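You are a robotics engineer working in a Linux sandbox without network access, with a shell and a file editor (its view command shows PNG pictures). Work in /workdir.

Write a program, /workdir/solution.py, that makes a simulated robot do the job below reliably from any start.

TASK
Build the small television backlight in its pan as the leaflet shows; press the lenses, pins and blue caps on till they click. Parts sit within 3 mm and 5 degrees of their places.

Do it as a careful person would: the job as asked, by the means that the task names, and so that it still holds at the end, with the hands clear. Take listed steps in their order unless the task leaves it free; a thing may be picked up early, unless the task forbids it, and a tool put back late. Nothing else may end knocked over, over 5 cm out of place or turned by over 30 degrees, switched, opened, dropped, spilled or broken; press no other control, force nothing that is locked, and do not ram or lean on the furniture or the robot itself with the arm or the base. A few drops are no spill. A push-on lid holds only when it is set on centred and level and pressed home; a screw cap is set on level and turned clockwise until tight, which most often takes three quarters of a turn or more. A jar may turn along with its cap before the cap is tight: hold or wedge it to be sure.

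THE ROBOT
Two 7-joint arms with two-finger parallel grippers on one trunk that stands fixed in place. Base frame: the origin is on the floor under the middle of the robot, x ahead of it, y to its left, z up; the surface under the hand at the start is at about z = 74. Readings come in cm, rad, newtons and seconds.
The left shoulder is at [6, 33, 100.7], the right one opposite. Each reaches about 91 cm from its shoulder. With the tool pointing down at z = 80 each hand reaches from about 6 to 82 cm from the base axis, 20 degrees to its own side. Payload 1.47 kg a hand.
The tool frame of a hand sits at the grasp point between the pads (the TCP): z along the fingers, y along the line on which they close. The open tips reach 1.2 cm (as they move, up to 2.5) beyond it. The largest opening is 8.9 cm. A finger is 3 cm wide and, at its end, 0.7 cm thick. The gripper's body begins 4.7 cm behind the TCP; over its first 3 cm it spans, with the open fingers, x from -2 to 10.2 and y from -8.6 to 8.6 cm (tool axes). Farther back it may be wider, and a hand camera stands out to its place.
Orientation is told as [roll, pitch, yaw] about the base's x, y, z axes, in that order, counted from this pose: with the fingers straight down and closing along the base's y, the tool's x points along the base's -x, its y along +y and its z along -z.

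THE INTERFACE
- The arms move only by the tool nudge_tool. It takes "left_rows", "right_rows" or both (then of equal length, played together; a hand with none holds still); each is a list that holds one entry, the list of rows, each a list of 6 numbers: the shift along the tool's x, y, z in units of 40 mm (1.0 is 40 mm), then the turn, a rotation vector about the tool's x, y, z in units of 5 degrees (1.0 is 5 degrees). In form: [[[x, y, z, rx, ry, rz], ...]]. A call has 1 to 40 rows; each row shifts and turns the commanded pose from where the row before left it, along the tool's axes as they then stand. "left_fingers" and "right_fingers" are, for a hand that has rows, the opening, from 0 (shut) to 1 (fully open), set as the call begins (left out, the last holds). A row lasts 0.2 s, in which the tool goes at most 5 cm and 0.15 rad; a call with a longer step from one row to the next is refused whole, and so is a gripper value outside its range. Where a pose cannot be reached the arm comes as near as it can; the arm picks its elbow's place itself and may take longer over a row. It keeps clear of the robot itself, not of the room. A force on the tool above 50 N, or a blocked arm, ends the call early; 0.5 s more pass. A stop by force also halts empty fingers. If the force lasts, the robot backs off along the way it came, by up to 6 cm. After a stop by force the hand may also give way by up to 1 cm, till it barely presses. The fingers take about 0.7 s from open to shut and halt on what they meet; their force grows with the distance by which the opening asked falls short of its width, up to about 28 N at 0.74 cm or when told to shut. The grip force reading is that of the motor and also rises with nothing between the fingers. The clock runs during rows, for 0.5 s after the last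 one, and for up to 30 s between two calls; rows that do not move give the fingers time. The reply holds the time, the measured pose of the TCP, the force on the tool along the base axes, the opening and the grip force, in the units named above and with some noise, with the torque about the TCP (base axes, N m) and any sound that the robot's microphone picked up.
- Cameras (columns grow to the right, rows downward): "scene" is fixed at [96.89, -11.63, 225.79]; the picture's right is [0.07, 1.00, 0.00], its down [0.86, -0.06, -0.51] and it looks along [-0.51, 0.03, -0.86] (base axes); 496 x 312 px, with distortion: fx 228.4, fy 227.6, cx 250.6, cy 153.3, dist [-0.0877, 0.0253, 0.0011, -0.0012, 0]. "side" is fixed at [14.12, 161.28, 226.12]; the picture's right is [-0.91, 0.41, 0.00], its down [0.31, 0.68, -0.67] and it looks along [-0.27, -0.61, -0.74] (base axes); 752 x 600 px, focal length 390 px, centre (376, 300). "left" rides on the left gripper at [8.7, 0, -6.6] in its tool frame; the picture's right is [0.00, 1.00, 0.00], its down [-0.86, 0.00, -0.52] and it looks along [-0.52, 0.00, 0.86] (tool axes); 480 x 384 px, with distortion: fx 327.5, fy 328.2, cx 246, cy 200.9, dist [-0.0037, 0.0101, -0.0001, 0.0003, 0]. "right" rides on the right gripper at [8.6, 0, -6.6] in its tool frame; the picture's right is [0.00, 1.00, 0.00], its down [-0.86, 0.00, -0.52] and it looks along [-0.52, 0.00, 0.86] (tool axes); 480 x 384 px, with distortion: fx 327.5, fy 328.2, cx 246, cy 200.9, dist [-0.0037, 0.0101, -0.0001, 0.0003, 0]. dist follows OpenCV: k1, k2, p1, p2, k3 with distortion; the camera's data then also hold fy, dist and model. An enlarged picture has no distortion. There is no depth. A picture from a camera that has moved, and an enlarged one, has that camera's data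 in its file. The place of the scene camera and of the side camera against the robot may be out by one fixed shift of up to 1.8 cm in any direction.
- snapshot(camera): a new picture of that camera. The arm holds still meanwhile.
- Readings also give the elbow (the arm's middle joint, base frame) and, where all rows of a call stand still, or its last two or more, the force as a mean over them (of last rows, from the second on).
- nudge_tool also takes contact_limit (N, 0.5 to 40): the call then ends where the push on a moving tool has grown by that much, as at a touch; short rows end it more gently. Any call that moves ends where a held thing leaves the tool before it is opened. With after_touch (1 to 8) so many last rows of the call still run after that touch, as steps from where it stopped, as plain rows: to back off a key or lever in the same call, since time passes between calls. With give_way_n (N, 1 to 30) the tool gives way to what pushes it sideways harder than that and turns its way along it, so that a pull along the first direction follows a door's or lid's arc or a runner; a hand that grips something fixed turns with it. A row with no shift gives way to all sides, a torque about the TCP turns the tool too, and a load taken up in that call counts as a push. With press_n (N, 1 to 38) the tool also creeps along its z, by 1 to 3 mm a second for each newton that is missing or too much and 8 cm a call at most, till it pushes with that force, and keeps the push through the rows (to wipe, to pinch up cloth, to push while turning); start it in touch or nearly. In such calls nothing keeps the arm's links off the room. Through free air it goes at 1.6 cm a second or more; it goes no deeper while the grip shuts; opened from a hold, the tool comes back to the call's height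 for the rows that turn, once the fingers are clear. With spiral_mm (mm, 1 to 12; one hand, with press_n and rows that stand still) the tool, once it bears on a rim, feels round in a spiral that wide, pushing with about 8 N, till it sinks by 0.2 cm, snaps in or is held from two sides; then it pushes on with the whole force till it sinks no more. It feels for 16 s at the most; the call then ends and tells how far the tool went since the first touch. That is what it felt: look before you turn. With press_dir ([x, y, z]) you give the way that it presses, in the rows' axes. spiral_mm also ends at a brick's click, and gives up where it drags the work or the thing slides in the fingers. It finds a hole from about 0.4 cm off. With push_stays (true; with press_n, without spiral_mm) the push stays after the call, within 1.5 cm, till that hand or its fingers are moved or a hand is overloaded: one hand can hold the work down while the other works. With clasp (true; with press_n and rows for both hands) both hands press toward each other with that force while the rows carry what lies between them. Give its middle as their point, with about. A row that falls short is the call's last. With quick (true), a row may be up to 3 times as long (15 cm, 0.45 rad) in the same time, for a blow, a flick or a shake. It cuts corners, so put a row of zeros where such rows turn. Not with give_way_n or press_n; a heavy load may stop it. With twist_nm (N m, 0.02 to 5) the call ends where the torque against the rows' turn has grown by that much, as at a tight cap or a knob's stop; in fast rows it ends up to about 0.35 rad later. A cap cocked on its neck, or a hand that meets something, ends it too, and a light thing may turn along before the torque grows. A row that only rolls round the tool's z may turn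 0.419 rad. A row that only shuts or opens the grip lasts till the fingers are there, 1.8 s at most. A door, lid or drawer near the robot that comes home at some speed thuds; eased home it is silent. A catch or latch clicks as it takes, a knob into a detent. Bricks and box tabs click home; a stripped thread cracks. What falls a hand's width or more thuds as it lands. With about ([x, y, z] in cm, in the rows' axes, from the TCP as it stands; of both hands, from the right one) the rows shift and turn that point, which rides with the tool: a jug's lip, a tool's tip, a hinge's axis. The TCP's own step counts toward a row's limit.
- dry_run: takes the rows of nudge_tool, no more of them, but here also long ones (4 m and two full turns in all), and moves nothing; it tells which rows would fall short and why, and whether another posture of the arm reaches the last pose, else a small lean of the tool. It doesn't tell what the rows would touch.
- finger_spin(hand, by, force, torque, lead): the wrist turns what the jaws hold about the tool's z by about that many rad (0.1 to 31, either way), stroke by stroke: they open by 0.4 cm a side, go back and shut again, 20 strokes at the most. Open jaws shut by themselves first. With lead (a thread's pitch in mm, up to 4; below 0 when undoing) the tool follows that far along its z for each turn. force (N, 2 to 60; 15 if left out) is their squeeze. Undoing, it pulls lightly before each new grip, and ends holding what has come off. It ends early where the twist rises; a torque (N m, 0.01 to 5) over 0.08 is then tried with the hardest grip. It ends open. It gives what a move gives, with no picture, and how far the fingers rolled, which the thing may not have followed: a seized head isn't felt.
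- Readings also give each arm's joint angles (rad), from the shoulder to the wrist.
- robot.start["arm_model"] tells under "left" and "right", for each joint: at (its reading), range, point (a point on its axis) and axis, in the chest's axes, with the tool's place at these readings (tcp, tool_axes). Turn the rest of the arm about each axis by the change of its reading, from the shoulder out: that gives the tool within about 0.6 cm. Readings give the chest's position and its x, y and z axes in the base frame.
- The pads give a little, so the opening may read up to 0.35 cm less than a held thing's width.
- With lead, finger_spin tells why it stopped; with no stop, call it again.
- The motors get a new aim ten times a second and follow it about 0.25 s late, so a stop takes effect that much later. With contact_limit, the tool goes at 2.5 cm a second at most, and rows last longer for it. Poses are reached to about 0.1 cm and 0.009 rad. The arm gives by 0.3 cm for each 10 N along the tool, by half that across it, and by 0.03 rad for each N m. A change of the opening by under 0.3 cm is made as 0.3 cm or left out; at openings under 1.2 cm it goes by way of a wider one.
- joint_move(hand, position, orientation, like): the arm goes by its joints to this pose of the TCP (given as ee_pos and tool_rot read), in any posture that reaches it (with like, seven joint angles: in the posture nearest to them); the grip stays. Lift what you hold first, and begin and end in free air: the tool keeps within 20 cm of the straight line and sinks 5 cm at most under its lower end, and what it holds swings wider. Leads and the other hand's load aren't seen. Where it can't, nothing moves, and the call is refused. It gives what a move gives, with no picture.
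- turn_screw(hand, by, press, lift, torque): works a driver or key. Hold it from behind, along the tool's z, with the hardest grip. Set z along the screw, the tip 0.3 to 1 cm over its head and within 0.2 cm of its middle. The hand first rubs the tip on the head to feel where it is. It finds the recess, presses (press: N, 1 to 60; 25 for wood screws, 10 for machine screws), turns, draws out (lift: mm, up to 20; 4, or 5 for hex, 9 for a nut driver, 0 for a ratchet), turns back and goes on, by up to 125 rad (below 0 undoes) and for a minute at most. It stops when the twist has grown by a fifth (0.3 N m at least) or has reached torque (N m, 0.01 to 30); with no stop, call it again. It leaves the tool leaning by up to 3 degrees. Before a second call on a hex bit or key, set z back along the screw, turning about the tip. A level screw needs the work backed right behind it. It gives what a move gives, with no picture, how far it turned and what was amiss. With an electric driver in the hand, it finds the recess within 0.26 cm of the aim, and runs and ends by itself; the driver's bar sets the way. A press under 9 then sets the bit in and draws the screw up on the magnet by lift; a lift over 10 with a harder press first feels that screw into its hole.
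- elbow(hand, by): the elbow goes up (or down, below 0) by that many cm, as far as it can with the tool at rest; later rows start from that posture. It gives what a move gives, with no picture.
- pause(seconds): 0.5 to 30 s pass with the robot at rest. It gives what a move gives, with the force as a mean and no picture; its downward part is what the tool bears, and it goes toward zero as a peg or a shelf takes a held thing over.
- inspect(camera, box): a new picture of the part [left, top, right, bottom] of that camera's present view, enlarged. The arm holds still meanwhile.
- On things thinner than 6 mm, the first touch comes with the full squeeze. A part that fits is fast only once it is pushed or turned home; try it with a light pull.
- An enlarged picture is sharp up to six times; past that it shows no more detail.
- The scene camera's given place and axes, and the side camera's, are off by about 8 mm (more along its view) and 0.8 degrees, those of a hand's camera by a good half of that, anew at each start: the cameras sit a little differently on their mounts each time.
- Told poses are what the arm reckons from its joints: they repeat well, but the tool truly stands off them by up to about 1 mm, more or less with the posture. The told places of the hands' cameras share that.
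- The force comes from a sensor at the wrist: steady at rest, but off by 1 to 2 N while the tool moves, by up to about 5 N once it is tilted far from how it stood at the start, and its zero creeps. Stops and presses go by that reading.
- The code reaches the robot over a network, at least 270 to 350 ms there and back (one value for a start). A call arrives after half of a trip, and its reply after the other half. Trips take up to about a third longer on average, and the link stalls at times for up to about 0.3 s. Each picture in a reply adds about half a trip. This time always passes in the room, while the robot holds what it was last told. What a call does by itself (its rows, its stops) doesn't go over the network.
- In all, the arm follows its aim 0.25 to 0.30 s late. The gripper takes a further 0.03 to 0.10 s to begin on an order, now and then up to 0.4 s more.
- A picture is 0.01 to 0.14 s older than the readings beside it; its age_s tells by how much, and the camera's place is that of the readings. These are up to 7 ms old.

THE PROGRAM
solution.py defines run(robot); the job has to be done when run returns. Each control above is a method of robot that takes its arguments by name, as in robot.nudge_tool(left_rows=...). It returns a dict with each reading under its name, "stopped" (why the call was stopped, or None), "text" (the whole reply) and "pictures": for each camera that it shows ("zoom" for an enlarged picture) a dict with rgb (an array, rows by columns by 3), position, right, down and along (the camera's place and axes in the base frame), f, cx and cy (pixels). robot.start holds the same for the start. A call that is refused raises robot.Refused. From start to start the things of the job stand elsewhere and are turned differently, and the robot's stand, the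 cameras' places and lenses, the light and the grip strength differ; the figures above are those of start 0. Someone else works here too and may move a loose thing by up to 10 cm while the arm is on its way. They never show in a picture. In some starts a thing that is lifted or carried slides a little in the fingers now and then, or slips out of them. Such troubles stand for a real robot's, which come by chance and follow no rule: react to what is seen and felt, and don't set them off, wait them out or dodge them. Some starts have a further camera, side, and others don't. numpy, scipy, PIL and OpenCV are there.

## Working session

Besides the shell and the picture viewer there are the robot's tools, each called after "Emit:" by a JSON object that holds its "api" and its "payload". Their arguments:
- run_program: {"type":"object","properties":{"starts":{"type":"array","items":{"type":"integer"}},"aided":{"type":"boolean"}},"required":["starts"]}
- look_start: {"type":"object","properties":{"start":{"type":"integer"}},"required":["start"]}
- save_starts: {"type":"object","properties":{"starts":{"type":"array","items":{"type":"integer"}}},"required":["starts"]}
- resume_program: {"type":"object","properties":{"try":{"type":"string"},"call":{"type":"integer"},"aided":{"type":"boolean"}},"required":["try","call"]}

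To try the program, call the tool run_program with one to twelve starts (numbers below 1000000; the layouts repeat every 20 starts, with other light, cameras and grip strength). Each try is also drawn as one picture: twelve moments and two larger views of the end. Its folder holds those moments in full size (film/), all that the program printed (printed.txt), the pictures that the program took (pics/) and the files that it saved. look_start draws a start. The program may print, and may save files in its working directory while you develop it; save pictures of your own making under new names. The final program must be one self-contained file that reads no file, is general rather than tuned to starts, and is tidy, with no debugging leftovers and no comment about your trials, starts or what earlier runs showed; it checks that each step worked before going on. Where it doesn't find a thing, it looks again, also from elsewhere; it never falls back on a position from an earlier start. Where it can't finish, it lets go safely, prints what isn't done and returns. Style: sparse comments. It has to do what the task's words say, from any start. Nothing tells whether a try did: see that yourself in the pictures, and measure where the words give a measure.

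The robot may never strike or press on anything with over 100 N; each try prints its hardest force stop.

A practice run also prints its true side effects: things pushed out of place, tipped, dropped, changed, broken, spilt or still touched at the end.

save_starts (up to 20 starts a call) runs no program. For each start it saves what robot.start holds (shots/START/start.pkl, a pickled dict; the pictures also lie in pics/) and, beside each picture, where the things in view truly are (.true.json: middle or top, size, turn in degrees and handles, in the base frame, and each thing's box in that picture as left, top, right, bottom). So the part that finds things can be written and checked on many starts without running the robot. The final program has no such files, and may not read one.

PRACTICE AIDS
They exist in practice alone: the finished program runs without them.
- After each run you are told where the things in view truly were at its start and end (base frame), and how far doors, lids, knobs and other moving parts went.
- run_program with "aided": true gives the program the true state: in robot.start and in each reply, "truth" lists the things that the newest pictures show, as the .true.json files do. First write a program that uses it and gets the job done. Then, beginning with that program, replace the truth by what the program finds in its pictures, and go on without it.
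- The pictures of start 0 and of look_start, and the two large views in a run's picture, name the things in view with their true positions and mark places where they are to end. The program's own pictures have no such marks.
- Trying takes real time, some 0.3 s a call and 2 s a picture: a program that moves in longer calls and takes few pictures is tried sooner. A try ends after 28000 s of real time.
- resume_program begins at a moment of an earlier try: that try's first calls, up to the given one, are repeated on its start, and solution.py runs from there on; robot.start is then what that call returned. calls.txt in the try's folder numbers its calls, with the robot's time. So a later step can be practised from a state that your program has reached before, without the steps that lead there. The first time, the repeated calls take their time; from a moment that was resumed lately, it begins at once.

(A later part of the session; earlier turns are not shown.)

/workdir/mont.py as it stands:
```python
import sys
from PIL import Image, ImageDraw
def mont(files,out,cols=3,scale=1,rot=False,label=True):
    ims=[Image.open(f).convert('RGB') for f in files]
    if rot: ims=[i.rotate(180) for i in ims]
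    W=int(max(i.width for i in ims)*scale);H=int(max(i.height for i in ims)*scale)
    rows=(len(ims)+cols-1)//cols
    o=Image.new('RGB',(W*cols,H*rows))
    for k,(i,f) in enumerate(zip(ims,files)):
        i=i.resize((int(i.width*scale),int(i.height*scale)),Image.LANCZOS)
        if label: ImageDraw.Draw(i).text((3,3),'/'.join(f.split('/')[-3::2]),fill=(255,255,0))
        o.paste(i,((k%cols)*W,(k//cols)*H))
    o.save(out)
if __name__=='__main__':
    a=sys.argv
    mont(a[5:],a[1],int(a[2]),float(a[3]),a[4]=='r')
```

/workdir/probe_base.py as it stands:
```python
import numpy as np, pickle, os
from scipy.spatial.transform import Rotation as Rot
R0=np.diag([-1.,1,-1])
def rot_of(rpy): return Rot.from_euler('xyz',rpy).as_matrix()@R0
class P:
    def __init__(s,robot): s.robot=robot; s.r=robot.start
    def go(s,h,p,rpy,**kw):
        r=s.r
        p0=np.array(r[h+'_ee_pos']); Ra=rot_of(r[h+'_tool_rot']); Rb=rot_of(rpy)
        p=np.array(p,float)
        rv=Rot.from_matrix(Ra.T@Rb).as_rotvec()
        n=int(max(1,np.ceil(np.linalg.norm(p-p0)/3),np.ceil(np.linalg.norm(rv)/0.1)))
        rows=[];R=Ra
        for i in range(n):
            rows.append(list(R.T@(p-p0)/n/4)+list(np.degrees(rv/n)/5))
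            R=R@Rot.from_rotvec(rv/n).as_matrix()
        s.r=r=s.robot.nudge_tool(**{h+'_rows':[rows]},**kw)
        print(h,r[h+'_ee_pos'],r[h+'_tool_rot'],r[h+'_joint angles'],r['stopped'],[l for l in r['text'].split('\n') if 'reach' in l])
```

View /workdir/pics/m.png

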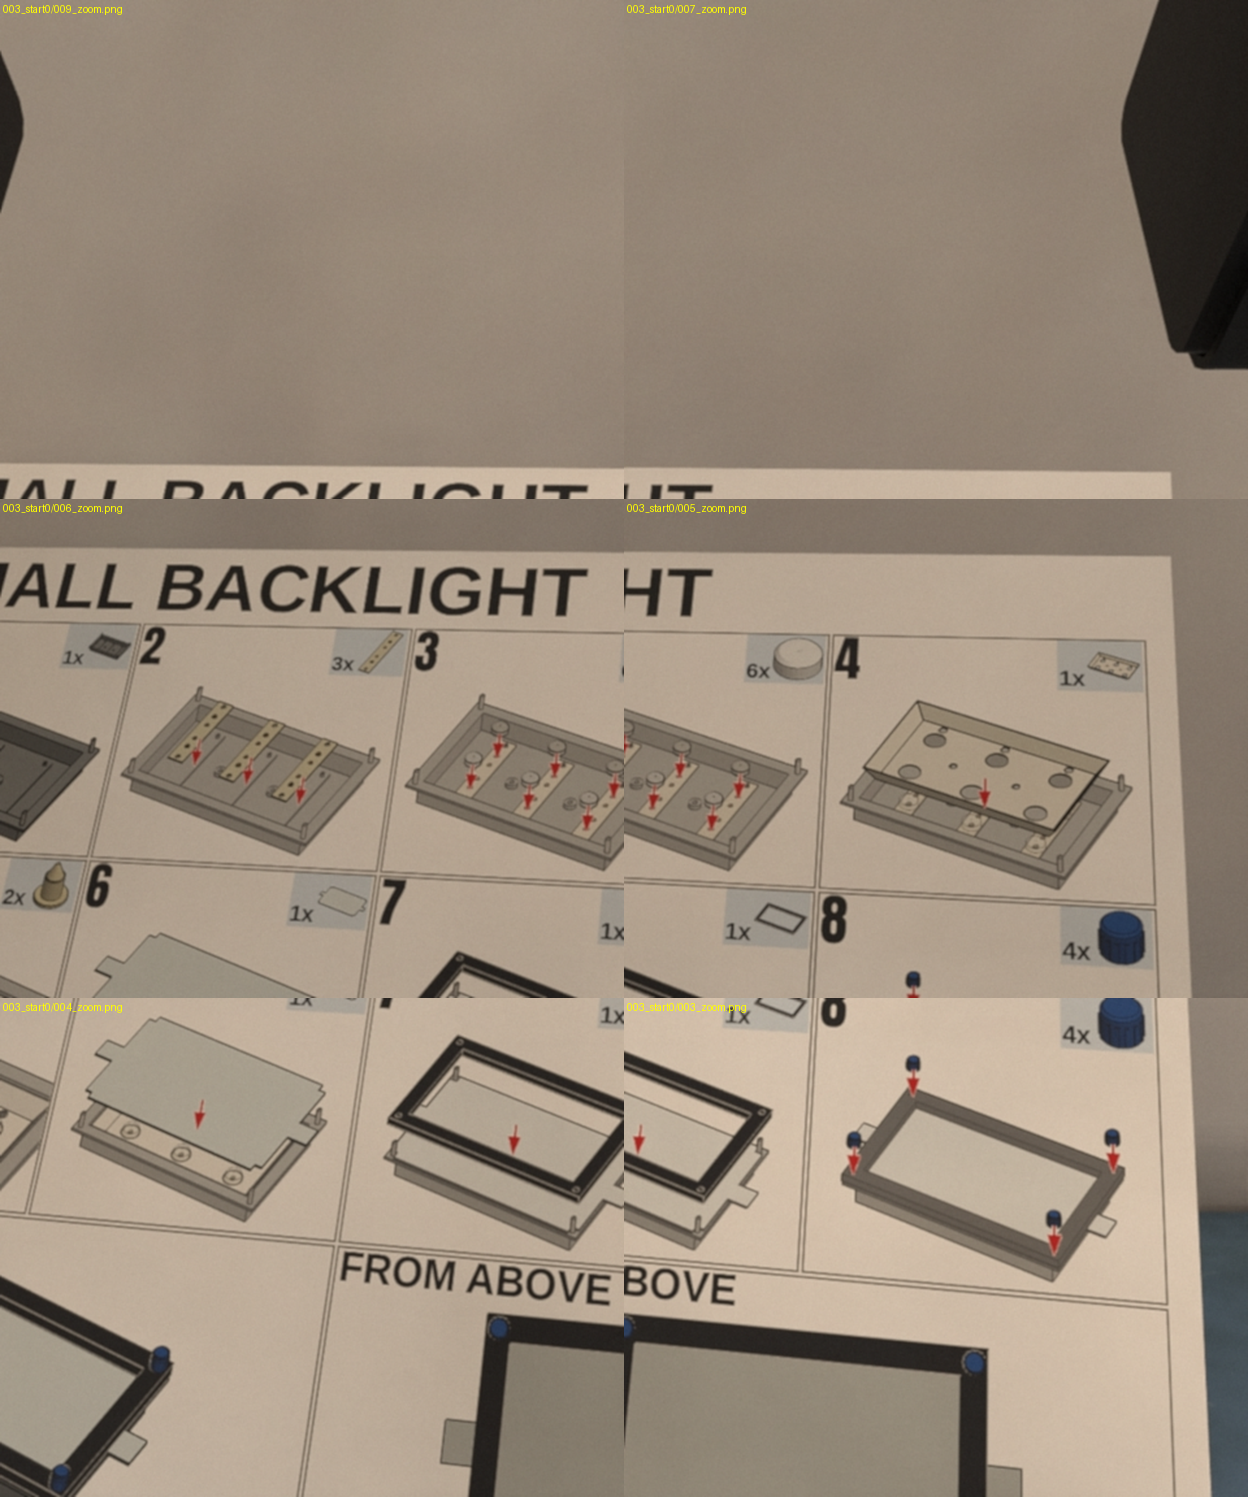

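```bash
cd /workdir; cat probe_base.py > solution.py; cat >> solution.py <<'EOF'
def zoom_at(p,h,pt,size,n=[0]):
    robot=p.robot
    r=p.r
    R=rot_of(r[h+'_tool_rot']); c=np.array(r[h+'_ee_pos'])+R@np.array([8.65,0,-6.6])
    d=np.array(pt)-c
    rt=R@[0,1,0]; dn=R@[-.857,0,-.516]; al=R@[-.516,0,.857]
    z=d@al; u=246+327.5*(d@rt)/z; v=201+327.5*(d@dn)/z
    w=max(40,327.5*size/z/2); hh=w*.8
    b=[int(max(0,u-w)),int(max(0,v-hh)),int(min(480,u+w)),int(min(384,v+hh))]
    print(pt,b)
    try: robot.inspect(camera=h,box=b)
    except robot.Refused as e: print(e)
def run(robot):
    p=P(robot)
    p.go('right',[72,-20,100],[0,-0.9,0])
    r=robot.snapshot(camera='right')
    p.go('right',[66,-20,104],[0,-0.9,0])
    for b in ([335,130,425,202],[270,130,360,202],[205,135,295,207],[130,135,220,207],[340,80,430,152],[270,80,360,152],[200,75,290,147],[130,75,220,147],[270,10,390,106]):
        robot.inspect(camera='right',box=b)
    p.go('right',[68,-17,88],[0,0.0,0])
    zoom_at(p,'right',[70.3,-17.2,75],22)
    zoom_at(p,'right',[70.3,-14.2,75],5)
    zoom_at(p,'right',[66,-17.2,75],5)
    zoom_at(p,'right',[76.5,-7,77.5],5)
    zoom_at(p,'right',[64,-7,77.5],5)
    p.go('right',[68,-6,86],[0,0.0,0])
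    zoom_at(p,'right',[69.2,-1.2,74.5],4)
    zoom_at(p,'right',[76.8,-1.2,74.5],4)
    p.go('right',[52,-22,86],[0,0.0,0])
    robot.snapshot(camera='right')
    zoom_at(p,'right',[48.6, -25.0, 75.7],12)
    p.go('right',[54,-44,90],[0,0.0,0.3])
    robot.snapshot(camera='right')
    zoom_at(p,'right',[48.6, -34.0, 74.7],6)
    zoom_at(p,'right',[61.6, -34.0, 74.7],6)
    p.go('right',[62,-44,84],[0,-0.7,0.3])
    robot.snapshot(camera='right')
    p.go('left',[53,12,84],[0,0.0,0])
    robot.snapshot(camera='left')
    zoom_at(p,'left',[53.6,11.5,75.8],3)
    zoom_at(p,'left',[53.6,7.5,75.8],3)
    zoom_at(p,'left',[53.6,3.5,75.8],3)
    p.go('left',[70,13,88],[0,0.0,0])
    robot.snapshot(camera='left')
    zoom_at(p,'left',[74.6,8.6,74.3],10)
    p.go('left',[53,12,81],[0,-0.6,0])
    robot.snapshot(camera='left')
    zoom_at(p,'left',[58.6,11.5,75.8],3)
    zoom_at(p,'left',[58.6,7.5,75.8],3)
    zoom_at(p,'left',[58.6,3.5,75.8],3)
EOF
```

```text
(no output)
```

Emit:
{"api": "run_program", "payload": {"starts": [0]}}

```text
start 0: the program ran to its end; ended at 42 s after 43 calls; force stops 0; side effects: none; picture: runs/004_start0/film.png
truly, at the start (base frame, cm): small backlight pan middle [70.3, -17.2, 76.3], turned -91.0 degrees; short light strip middle [48.6, -25.0, 75.7], turned 49.0 degrees; short light strip middle [47.3, -43.3, 74.8], turned 4.0 degrees; short light strip middle [74.6, 8.6, 74.3], turned 54.0 degrees; small white reflector middle [73.3, 12.9, 74.9], turned -82.0 degrees; small diffuser middle [74.6, -45.0, 76.1], turned -91.0 degrees; black panel frame middle [55.2, -44.0, 74.4], turned -93.0 degrees; round lens middle [53.6, 19.5, 75.8], turned -90.0 degrees; round lens middle [53.6, 15.5, 75.8], turned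 -90.0 degrees; round lens middle [53.6, 11.5, 75.8], turned -90.0 degrees; round lens middle [58.6, 19.5, 75.8], turned -90.0 degrees; round lens middle [58.6, 15.5, 75.8], turned -90.0 degrees; round lens middle [58.6, 11.5, 75.8], turned -90.0 degrees; support pin middle [76.8, -1.2, 74.5], turned -139.0 degrees; support pin middle [69.2, -1.2, 74.5], turned 14.0 degrees; blue push cap middle [52.4, -5.8, 74.6], turned -142.0 degrees
truly, at the end (base frame, cm): small backlight pan middle [70.3, -17.2, 76.3], turned -91.0 degrees; short light strip middle [48.6, -25.0, 75.7], turned 49.0 degrees; short light strip middle [74.6, 8.6, 74.3], turned 54.0 degrees; small white reflector middle [73.3, 12.9, 74.9], turned -82.0 degrees; small diffuser middle [74.6, -45.0, 76.1], turned -91.0 degrees; black panel frame middle [55.2, -44.0, 74.4], turned -93.0 degrees; round lens middle [53.6, 19.5, 75.8], turned -90.0 degrees; round lens middle [53.6, 15.5, 75.8], turned -90.0 degrees; round lens middle [53.6, 11.5, 75.8], turned -90.0 degrees; round lens middle [58.6, 19.5, 75.8], turned -90.0 degrees; round lens middle [58.6, 15.5, 75.8], turned -90.0 degrees; round lens middle [58.6, 11.5, 75.8], turned -90.0 degrees; support pin middle [76.8, -1.2, 74.5], turned -139.0 degrees; support pin middle [69.2, -1.2, 74.5], turned 14.0 degrees; blue push cap middle [64.8, -35.0, 74.6], turned -176.0 degrees; peg board middle [56.1, 9.5, 74.8], turned -90.0 degrees
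right [72.04, -19.98, 100.09] [-0.003, -0.899, -0.002] [0.885, 0.358, -0.735, 2.035, -0.112, -0.042, -2.731] None []
right [65.93, -20.01, 103.94] [0.002, -0.901, 0.002] [1.602, 0.194, -1.44, 2.22, -0.325, 0.01, -2.566] None []
right [68.07, -16.96, 88.04] [0.002, 0.0, 0.0] [0.562, 0.714, -0.449, 1.34, 0.318, 1.157, -3.061] None []
[70.3, -17.2, 75] [81, 60, 402, 317]
[70.3, -14.2, 75] [245, 157, 325, 221]
[66, -17.2, 75] [201, 95, 282, 160]
[76.5, -7, 77.5] [344, 249, 424, 313]
[64, -7, 77.5] [388, 68, 480, 144]
right [67.99, -6.11, 85.88] [0.0, 0.0, -0.002] [0.625, 0.874, -0.374, 1.108, 0.304, 1.21, -2.869] None []
[69.2, -1.2, 74.5] [284, 155, 364, 219]
[76.8, -1.2, 74.5] [272, 245, 352, 309]
right [51.92, -21.93, 86.04] [0.004, -0.002, 0.0] [0.74, 0.171, -0.515, 2.189, 0.12, 0.806, -2.995] None []
[48.6, -25.0, 75.7] [72, 30, 300, 212]
right [54.08, -43.89, 90.13] [-0.005, 0.003, 0.298] [-1.477, 0.817, 1.529, 1.991, -0.876, 1.264, -3.054] None []
[48.6, -34.0, 74.7] [366, 78, 455, 149]
[61.6, -34.0, 74.7] [290, 223, 370, 287]
right [62.03, -44.04, 84.11] [0.004, -0.702, 0.301] [-1.553, 1.056, 1.246, 2.161, -1.525, 0.356, -2.796] None []
left [53.05, 12.0, 84.01] [0.0, 0.002, 0.002] [0.649, 0.319, -0.244, 2.03, 0.106, 0.805, -2.796] None []
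[53.6, 11.5, 75.8] [196, 173, 276, 237]
[53.6, 7.5, 75.8] [121, 173, 201, 237]
[53.6, 3.5, 75.8] [46, 173, 126, 237]
left [69.87, 13.08, 88.01] [-0.002, 0.002, 0.0] [0.442, 0.805, -0.232, 1.136, 0.178, 1.22, -2.925] None []
[74.6, 8.6, 74.3] [118, 160, 253, 268]
left [53.0, 11.94, 80.95] [0.003, -0.607, -0.003] [1.417, 0.464, -0.972, 2.491, -0.33, -0.157, -2.206] None []
[58.6, 11.5, 75.8] [197, 199, 277, 263]
[58.6, 7.5, 75.8] [122, 199, 202, 263]
[58.6, 3.5, 75.8] [46, 199, 126, 263]
```

```bash
cd /workdir; F=($(ls runs/004_start0/pics/*.png | grep -v 000_)); echo ${#F[@]}; python3 mont.py pics/m.png 3 1.1 r ${F[@]:1:9};  python3 mont.py pics/m2.png 3 1.2 n ${F[@]:10:9}; python3 mont.py pics/m3.png 4 1.0 n ${F[@]:19:20}
```

```text
33
```

View /workdir/pics/m.png

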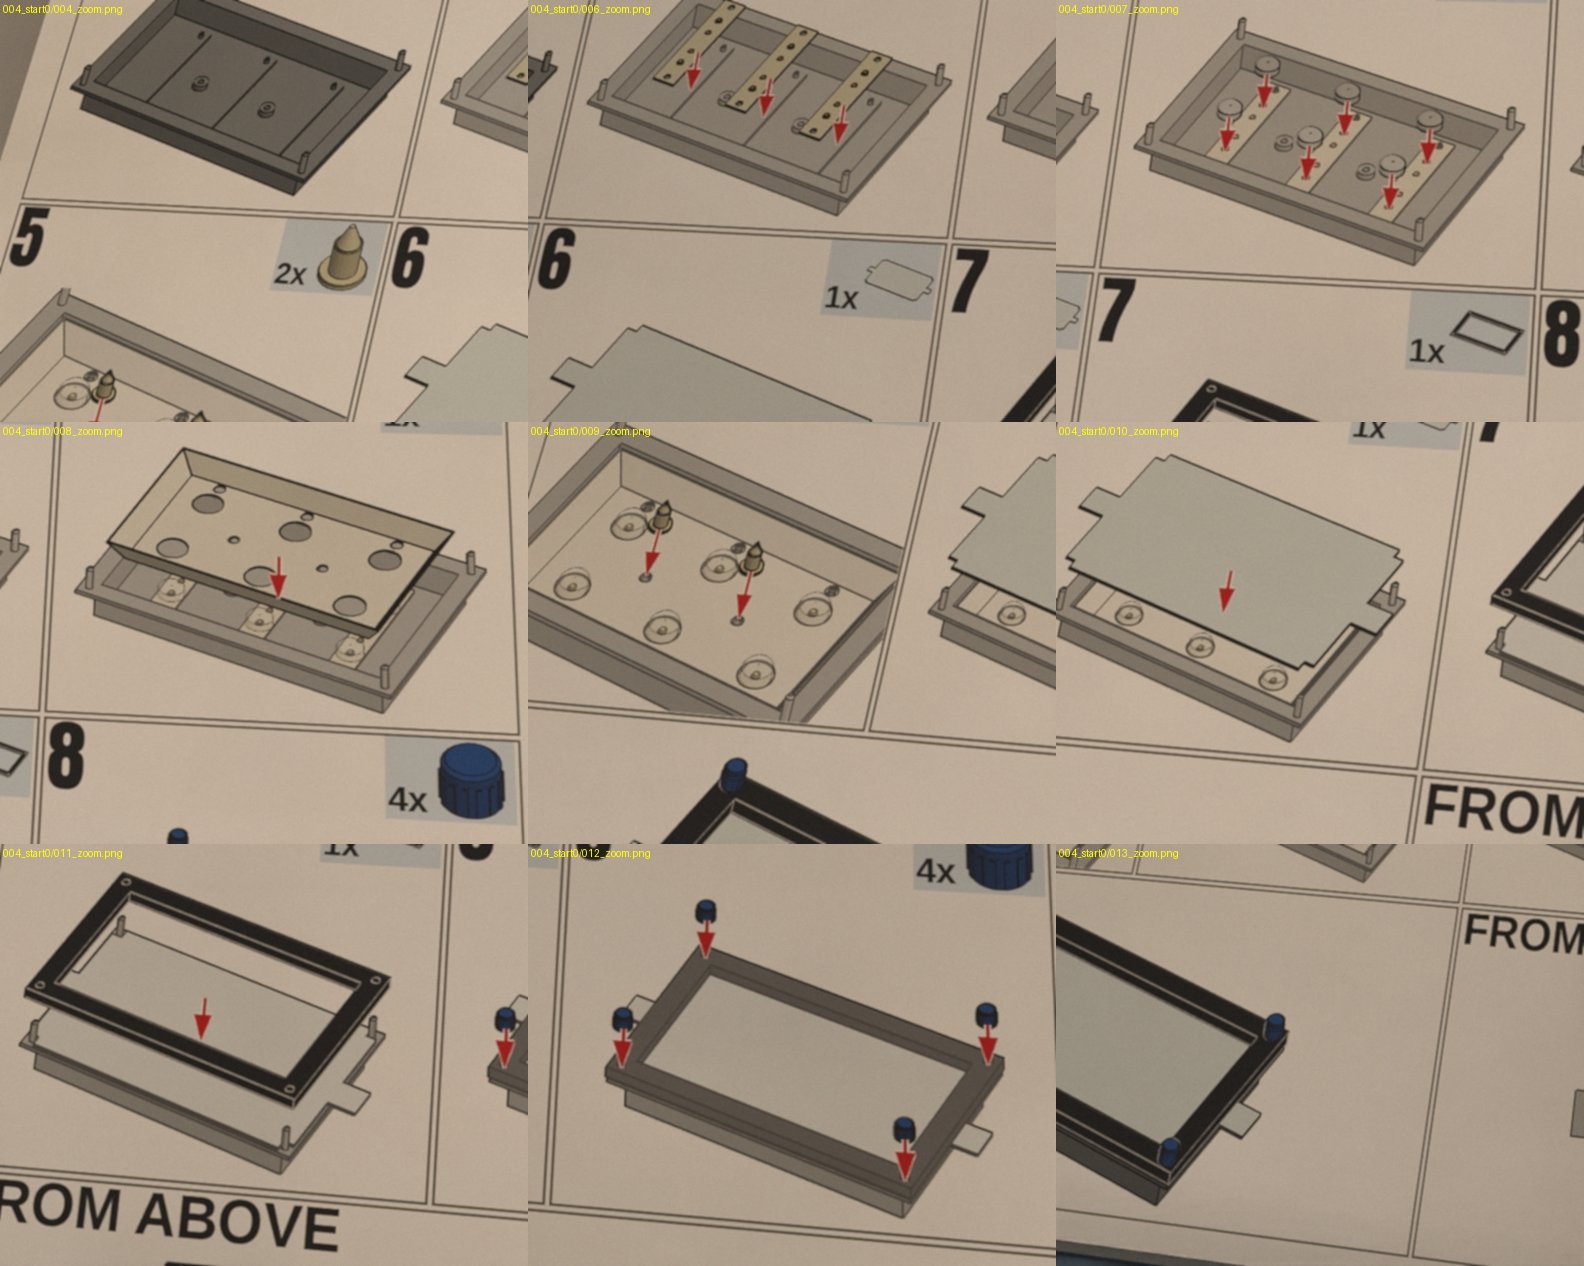

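View /workdir/pics/m2.png

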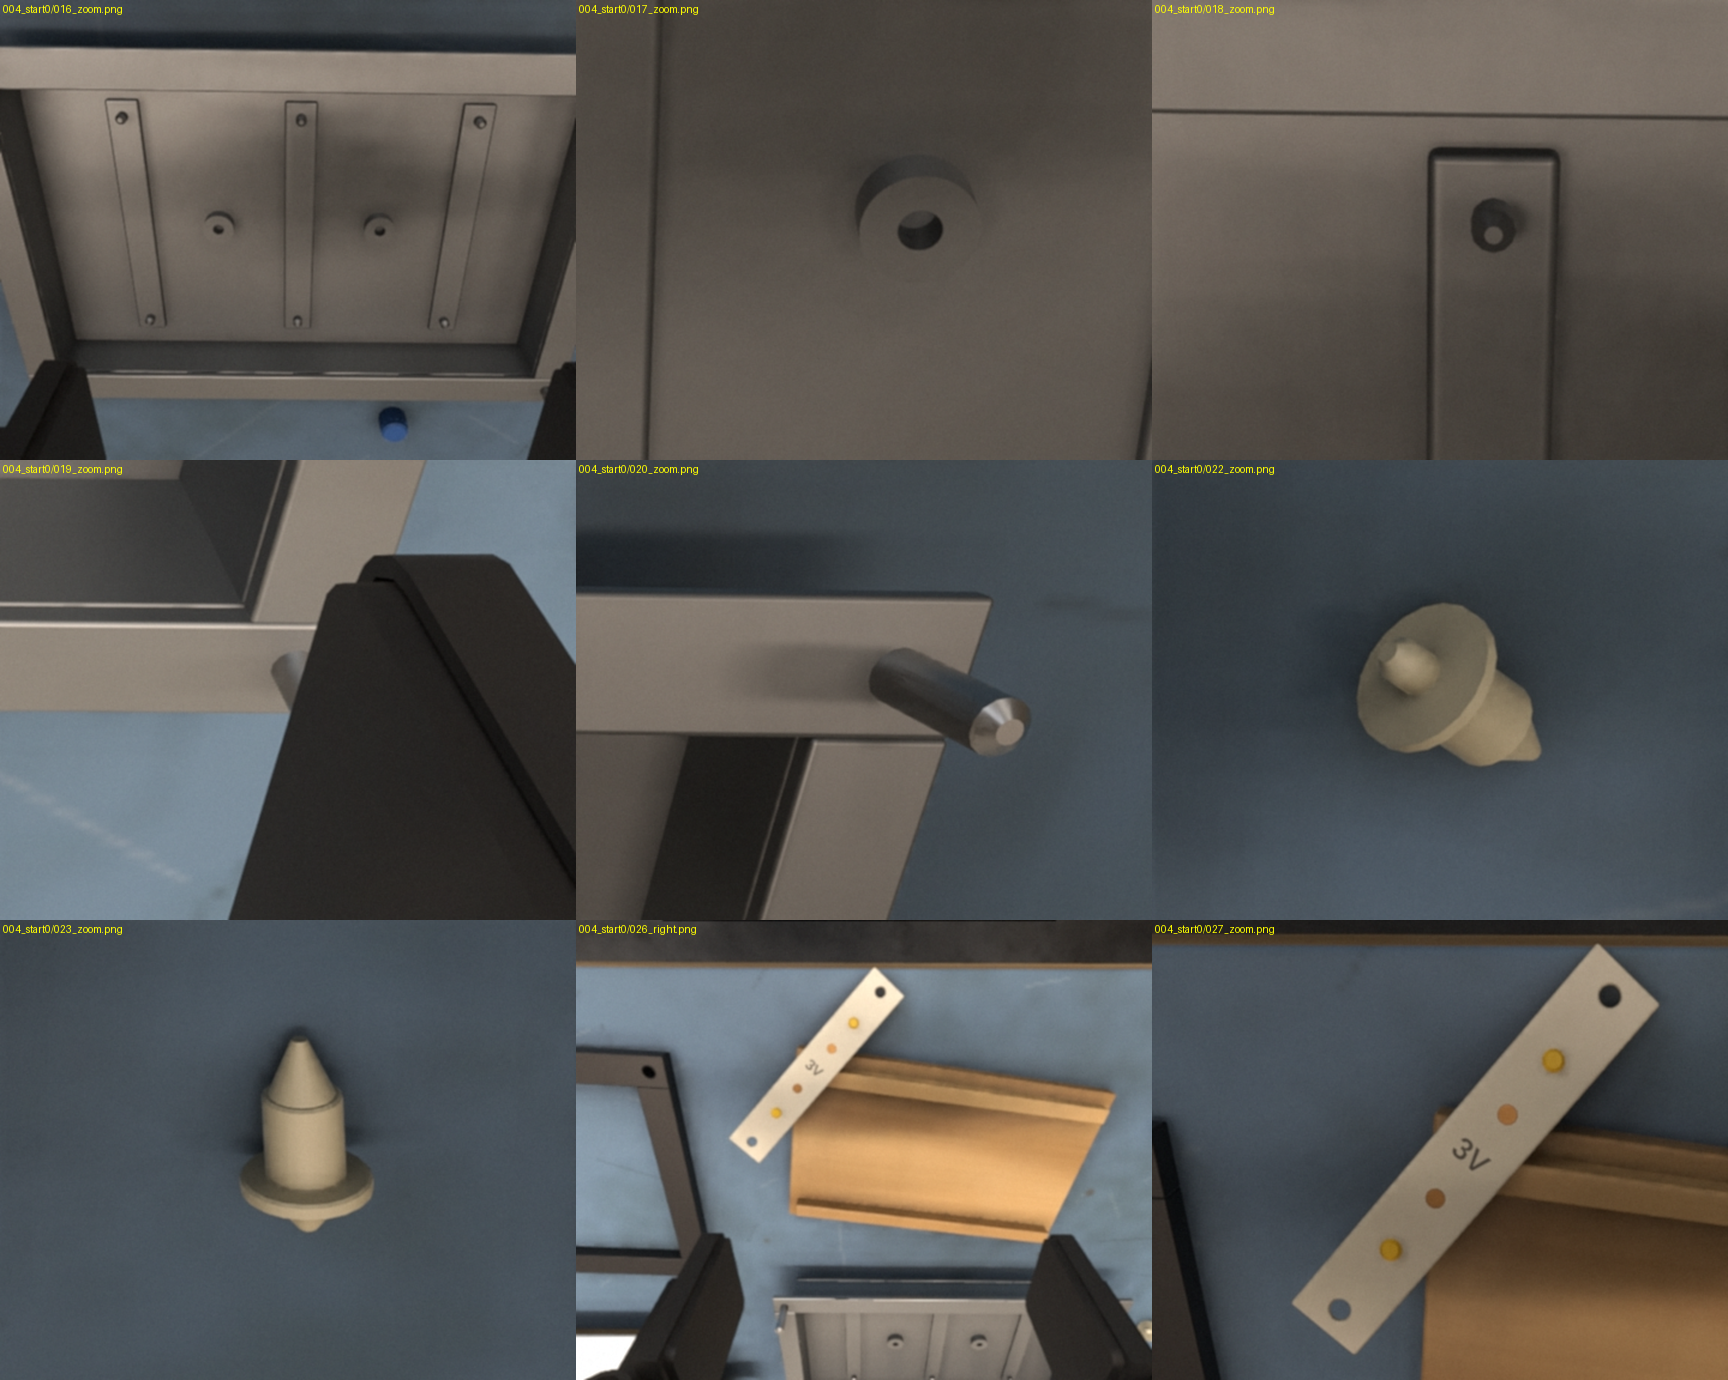

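View /workdir/pics/m3.png

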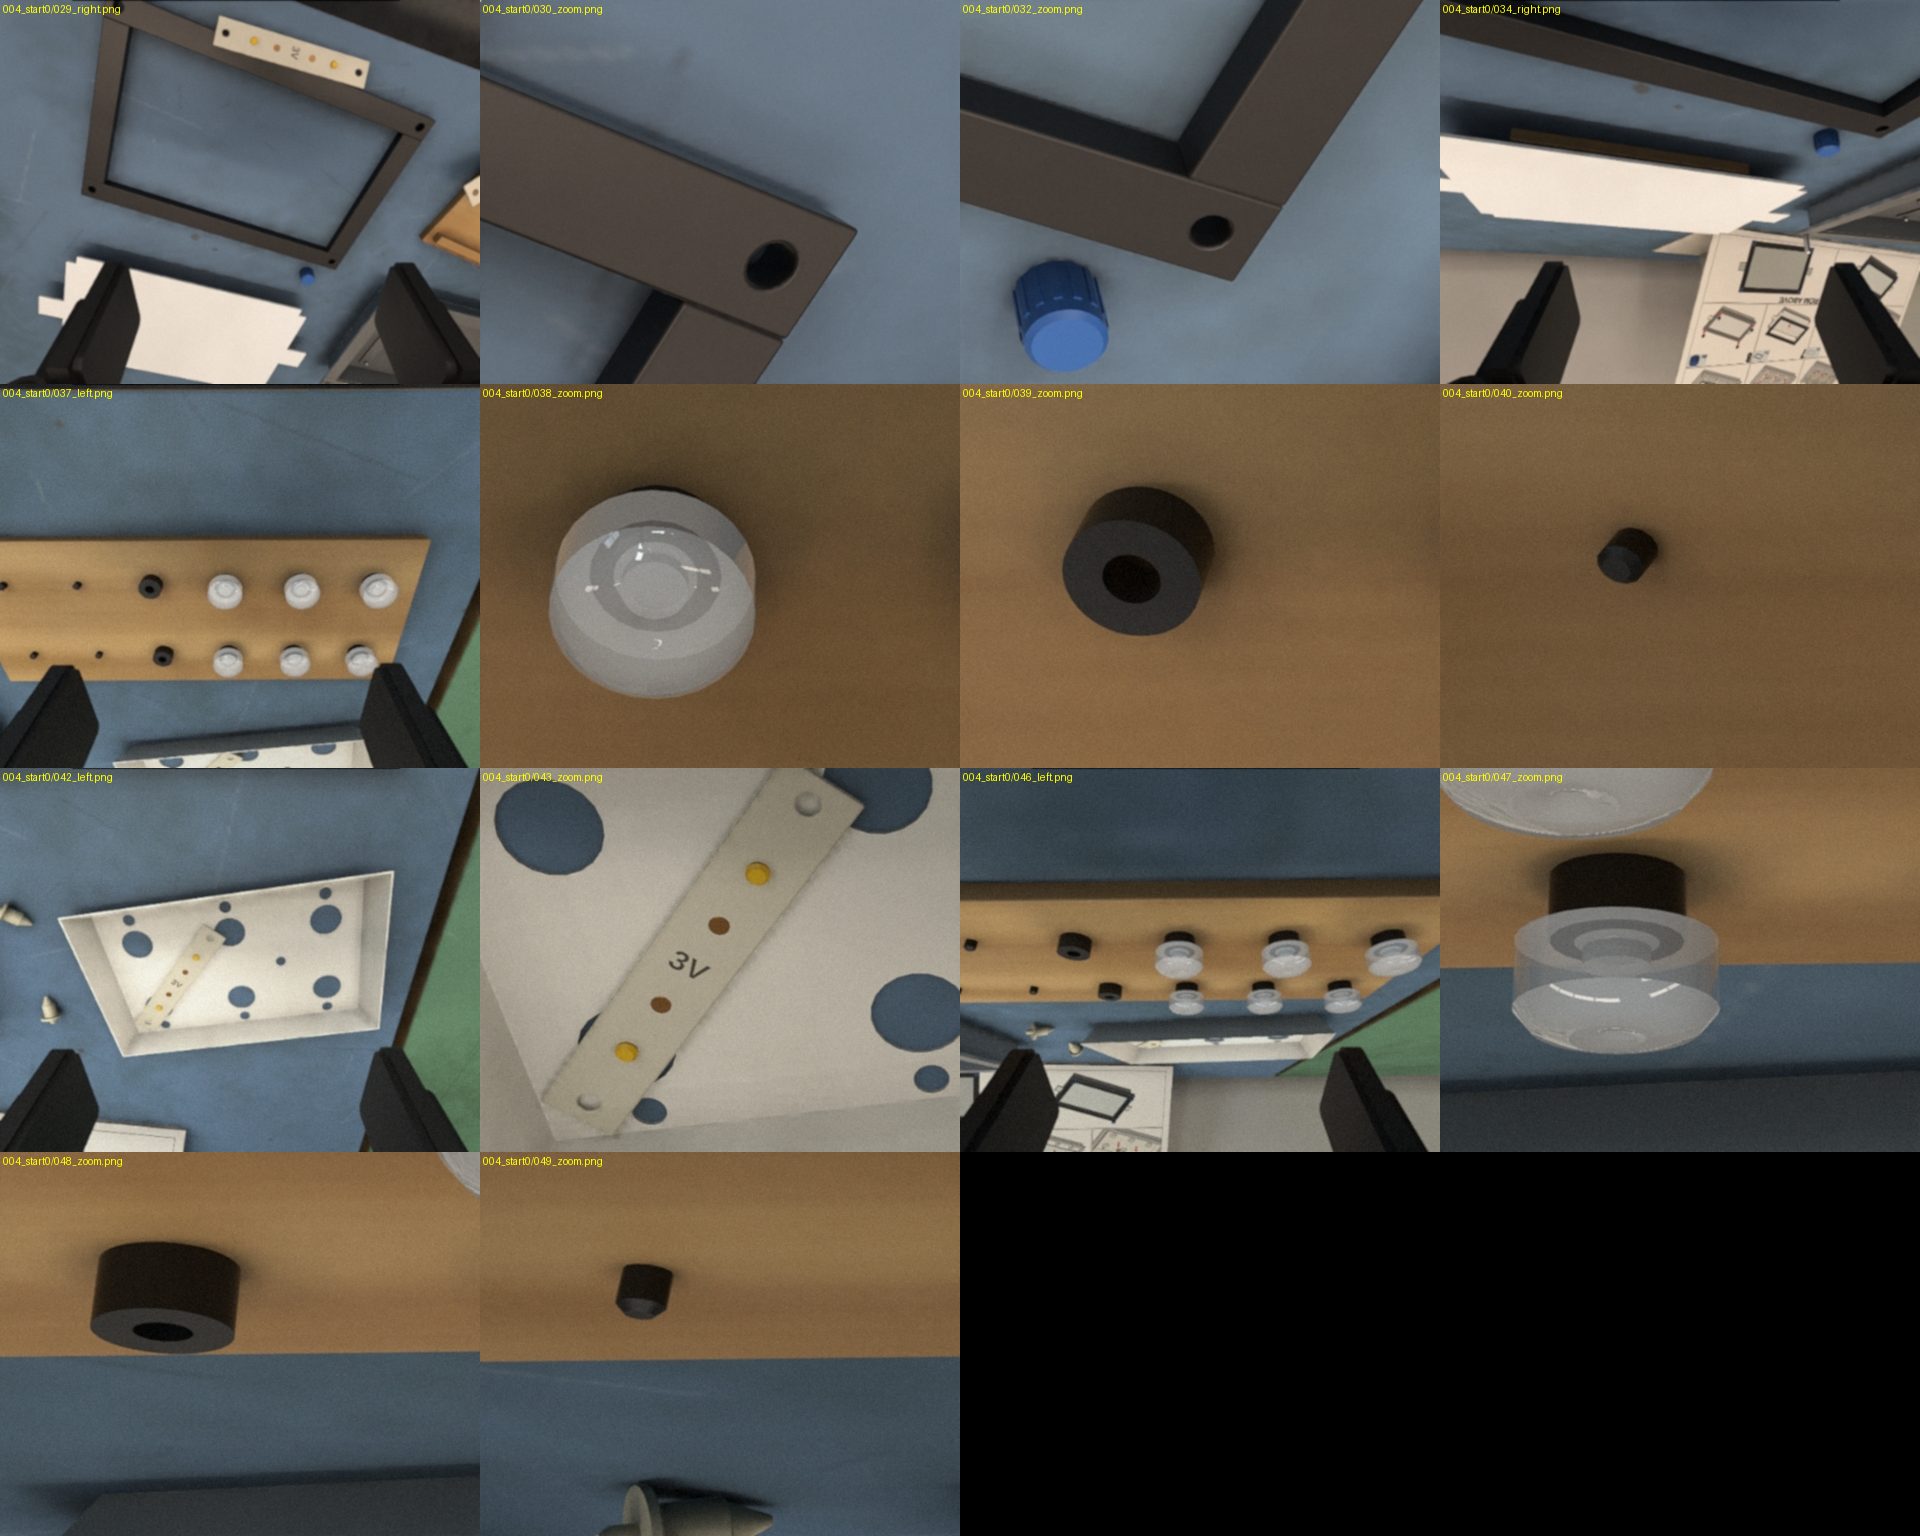

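```bash
cd /workdir
cat > probe_base.py <<'EOF'
import numpy as np, pickle, os
from scipy.spatial.transform import Rotation as Rot
np.set_printoptions(precision=3,suppress=True,linewidth=160)
R0=np.diag([-1.,1,-1])
def rot_of(rpy): return Rot.from_euler('xyz',rpy).as_matrix()@R0
def Rz(a): return Rot.from_euler('z',a,degrees=True).as_matrix()
def Ry(a): return Rot.from_euler('y',a,degrees=True).as_matrix()
def Rx(a): return Rot.from_euler('x',a,degrees=True).as_matrix()
def ori(az,tilt=0,roll=0):
    # az: azimuth of the camera side (tool x); tilt>0 lifts the camera side
    return Rz(az)@np.diag([1.,-1,-1])@Ry(tilt)@Rx(roll)
class P:
    def __init__(s,robot):
        s.robot=robot; s.r=robot.start
        s.cmd={h:s.pose(h) for h in ('left','right')}
    def pose(s,h): return np.array(s.r[h+'_ee_pos']),rot_of(s.r[h+'_tool_rot'])
    def go(s,h,p,Rb=None,step=3,hold=0,via=None,quiet=False,**kw):
        p0,Ra=s.cmd[h]
        if Rb is None: Rb=Ra
        p=np.array(p,float)
        rv=Rot.from_matrix(Ra.T@Rb).as_rotvec()
        n=min(40-hold,int(max(1,np.ceil(np.linalg.norm(p-p0)/step),np.ceil(np.linalg.norm(rv)/0.1))))
        rows=[];R=Ra
        for i in range(n):
            rows.append(list(R.T@(p-p0)/n/4)+list(np.degrees(rv/n)/5))
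            R=R@Rot.from_rotvec(rv/n).as_matrix()
        rows+=[[0]*6]*hold
        if 'w' in kw: kw[h+'_fingers']=kw.pop('w')/8.9
        s.r=r=s.robot.nudge_tool(**{h+'_rows':[rows]},**kw)
        s.cmd[h]=(p,Rb)
        pm,Rm=s.pose(h)
        extra=[l for l in r['text'].split('\n') if not any(l.startswith(k) for k in ('time','left_','right_','chest','left joints','right joints'))]
        if not quiet: print(h,pm,'err',pm-p,np.degrees(Rot.from_matrix(Rm@Rb.T).as_rotvec()).round(2),'F',r[h+'_force'],'w',r[h+'_grip_width'],r[h+'_grasp_force'],r['stopped'],extra)
        if r['stopped'] or any('reach' in e for e in extra): s.cmd[h]=(pm,Rm)
        return r
    def zoom(s,h,pt,size):
        c,R=s.pose(h); c=c+R@np.array([8.65,0,-6.6])
        d=np.array(pt)-c
        rt=R@[0,1,0]; dn=R@[-.857,0,-.516]; al=R@[-.516,0,.857]
        z=d@al; u=246+327.5*(d@rt)/z; v=201+327.5*(d@dn)/z
        w=max(40,327.5*size/z/2); hh=w*.8
        b=[int(max(0,u-w)),int(max(0,v-hh)),int(min(480,u+w)),int(min(384,v+hh))]
        try: return s.robot.inspect(camera=h,box=b)
        except s.robot.Refused as e: print(e)
EOF
cat probe_base.py > solution.py; cat >> solution.py <<'EOF'
def run(robot):
    p=P(robot)
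    p.go('right',[50,-25,95],ori(90)); print(p.r['right_joint angles'])
    p.go('right',[55,-20,90],ori(0,0)); print(p.r['right_joint angles'])
    for i in range(3): p.go('right',[55,-20,90],hold=2)
    for d in ([.05,0,0],[.1,0,0],[.1,.05,0],[.1,.1,0],[.1,.1,.05],[0,0,0],[0,0,-2],[0,0,0],[5,0,0],[0,0,0]): p.go('right',np.array([55,-20,90])+d,hold=0)
    print('slow')
    for d in ([0,0,-2],[0,0,0],[5,0,0],[0,0,0]): p.go('right',np.array([55,-20,90])+d,step=.5,hold=2)
    p.go('left',[50,25,95],ori(90)); print(p.r['left_joint angles'])
    p.go('left',[50,15,90],ori(0)); print(p.r['left_joint angles'])
    p.go('left',[50,5,88],ori(-90,70)); print(p.r['left_joint angles'])
    p.go('right',[50,-8,88],ori(0,0),w=8.9)
    robot.snapshot(camera='left')
    robot.snapshot(camera='right')
    p.go('right',[50,-8,88],ori(0,0),w=1.8,hold=5)
    robot.snapshot(camera='left')
    robot.snapshot(camera='right')
    p.zoom('left',[50,-8,87],6)
    p.go('right',[50,-8,88],ori(90,0),w=1.8,hold=5)
    robot.snapshot(camera='left')
    p.zoom('left',[50,-8,87],6)
    p.go('right',[50,-8,88],ori(90,0),w=0,hold=5)
    robot.snapshot(camera='right')
    p.zoom('right',[50,-8,87],6)
    robot.inspect(camera='side',box=[90,170,260,340])
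    p.go('left',[50,25,95],ori(0))
    for w in (0,1.3,1.8,2.6,4,6,8.9):
        p.go('right',[62,0,78],ori(0,0),w=w,hold=5,quiet=True)
        p.go('right',[64,2,73],step=.25,contact_limit=3)
        p.go('right',p.pose('right')[0],hold=3)
EOF
```

```text
(no output)
```

```bash
cd /workdir; sed -i 's/p.go(.right.,\[62,0,78\]/p.go("right",[64,2,79]/' solution.py; tail -5 solution.py
```

```text
    p.go('left',[50,25,95],ori(0))
    for w in (0,1.3,1.8,2.6,4,6,8.9):
        p.go("right",[64,2,79],ori(0,0),w=w,hold=5,quiet=True)
        p.go('right',[64,2,73],step=.25,contact_limit=3)
        p.go('right',p.pose('right')[0],hold=3)
```

Emit:
{"api": "run_program", "payload": {"starts": [0], "aided": true}}

```text
start 0: the program ran to its end; ended at 122 s after 58 calls; force stops 0; side effects: none; picture: runs/005_start0/film.png
truly, at the start (base frame, cm): small backlight pan middle [70.3, -17.2, 76.3], turned -91.0 degrees; short light strip middle [48.6, -25.0, 75.7], turned 49.0 degrees; short light strip middle [47.3, -43.3, 74.8], turned 4.0 degrees; short light strip middle [74.6, 8.6, 74.3], turned 54.0 degrees; small white reflector middle [73.3, 12.9, 74.9], turned -82.0 degrees; small diffuser middle [74.6, -45.0, 76.1], turned -91.0 degrees; black panel frame middle [55.2, -44.0, 74.4], turned -93.0 degrees; round lens middle [53.6, 19.5, 75.8], turned -90.0 degrees; round lens middle [53.6, 15.5, 75.8], turned -90.0 degrees; round lens middle [53.6, 11.5, 75.8], turned -90.0 degrees; round lens middle [58.6, 19.5, 75.8], turned -90.0 degrees; round lens middle [58.6, 15.5, 75.8], turned -90.0 degrees; round lens middle [58.6, 11.5, 75.8], turned -90.0 degrees; support pin middle [76.8, -1.2, 74.5], turned -139.0 degrees; support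 pin middle [69.2, -1.2, 74.5], turned 14.0 degrees; blue push cap middle [52.4, -5.8, 74.6], turned -142.0 degrees
truly, at the end (base frame, cm): small backlight pan middle [70.3, -17.2, 76.3], turned -91.0 degrees; short light strip middle [48.6, -25.0, 75.7], turned 49.0 degrees; short light strip middle [47.3, -43.3, 74.8], turned 4.0 degrees; short light strip middle [74.6, 8.6, 74.3], turned 54.0 degrees; small white reflector middle [73.3, 12.9, 74.9], turned -82.0 degrees; small diffuser middle [74.6, -45.0, 76.1], turned -91.0 degrees; black panel frame middle [55.2, -44.0, 74.4], turned -93.0 degrees; round lens middle [53.6, 19.5, 75.8], turned -90.0 degrees; round lens middle [53.6, 15.5, 75.8], turned -90.0 degrees; round lens middle [58.6, 19.5, 75.8], turned -90.0 degrees; round lens middle [58.6, 15.5, 75.8], turned -90.0 degrees; support pin middle [76.8, -1.2, 74.5], turned -139.0 degrees; support pin middle [69.2, -1.2, 74.5], turned 14.0 degrees; blue push cap middle [52.4, -5.8, 74.6], turned -142.0 degrees; blue push cap middle [48.1, -3.4, 74.6], turned -14.0 degrees; blue push cap middle [81.5, -12.5, 74.6], turned 148.0 degrees
 on the tool changed by as much as was asked; the commanded pose now lies on the row's line, as far along as the tool got ["stopped in row 12 (right hand): the force on the tool changed by as much as was asked; the commanded pose now lies on the row's line, as far along as the tool got"]
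right [63.97  1.99 76.56] err [-0.01  0.01  0.01] [ 0.   -0.11 -0.  ] F [-0.3, 0.0, 0.2] w 1.8 0.1 None []
right [63.99  2.01 76.55] err [-0.01  0.01  3.55] [-0.   -0.11 -0.32] F [-0.1, 0.0, 0.5] w 2.61 0.1 stopped in row 12 (right hand): the force on the tool changed by as much as was asked; the commanded pose now lies on the row's line, as far along as the tool got ["stopped in row 12 (right hand): the force on the tool changed by as much as was asked; the commanded pose now lies on the row's line, as far along as the tool got"]
right [64.    2.02 76.55] err [0.01 0.01 0.  ] [-0.   -0.11  0.  ] F [-0.2, 0.1, 0.0] w 2.61 0.0 None []
right [64.    2.07 76.44] err [0.   0.07 3.44] [-0.    0.11  0.32] F [0.1, -0.2, 0.7] w 4.0 0.1 stopped in row 13 (right hand): the force on the tool changed by as much as was asked; the commanded pose now lies on the row's line, as far along as the tool got ["stopped in row 13 (right hand): the force on the tool changed by as much as was asked; the commanded pose now lies on the row's line, as far along as the tool got"]
right [64.    2.07 76.44] err [0. 0. 0.] [ 0.11  0.   -0.  ] F [-0.3, -0.1, 0.4] w 4.0 0.0 None []
right [63.98  1.97 76.17] err [-0.02 -0.03  3.17] [ 0.    0.17 -0.21] F [0.1, 0.2, 0.7] w 6.0 0.0 stopped in row 13 (right hand): the force on the tool changed by as much as was asked; the commanded pose now lies on the row's line, as far along as the tool got ["stopped in row 13 (right hand): the force on the tool changed by as much as was asked; the commanded pose now lies on the row's line, as far along as the tool got"]
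right [63.98  1.97 76.17] err [0. 0. 0.] [0. 0. 0.] F [-0.1, 0.1, 0.6] w 6.0 0.0 None []
right [64.    1.95 75.27] err [ 0.   -0.05  2.27] [ 0.   -0.17  0.32] F [0.1, -0.3, 0.7] w 8.87 0.2 stopped in row 17 (right hand): the force on the tool changed by as much as was asked; the commanded pose now lies on the row's line, as far along as the tool got ["stopped in row 17 (right hand): the force on the tool changed by as much as was asked; the commanded pose now lies on the row's line, as far along as the tool got"]
right [64.    1.96 75.28] err [0.   0.01 0.01] [0. 0. 0.] F [-0.2, -0.1, 0.5] w 8.87 0.2 None []
```

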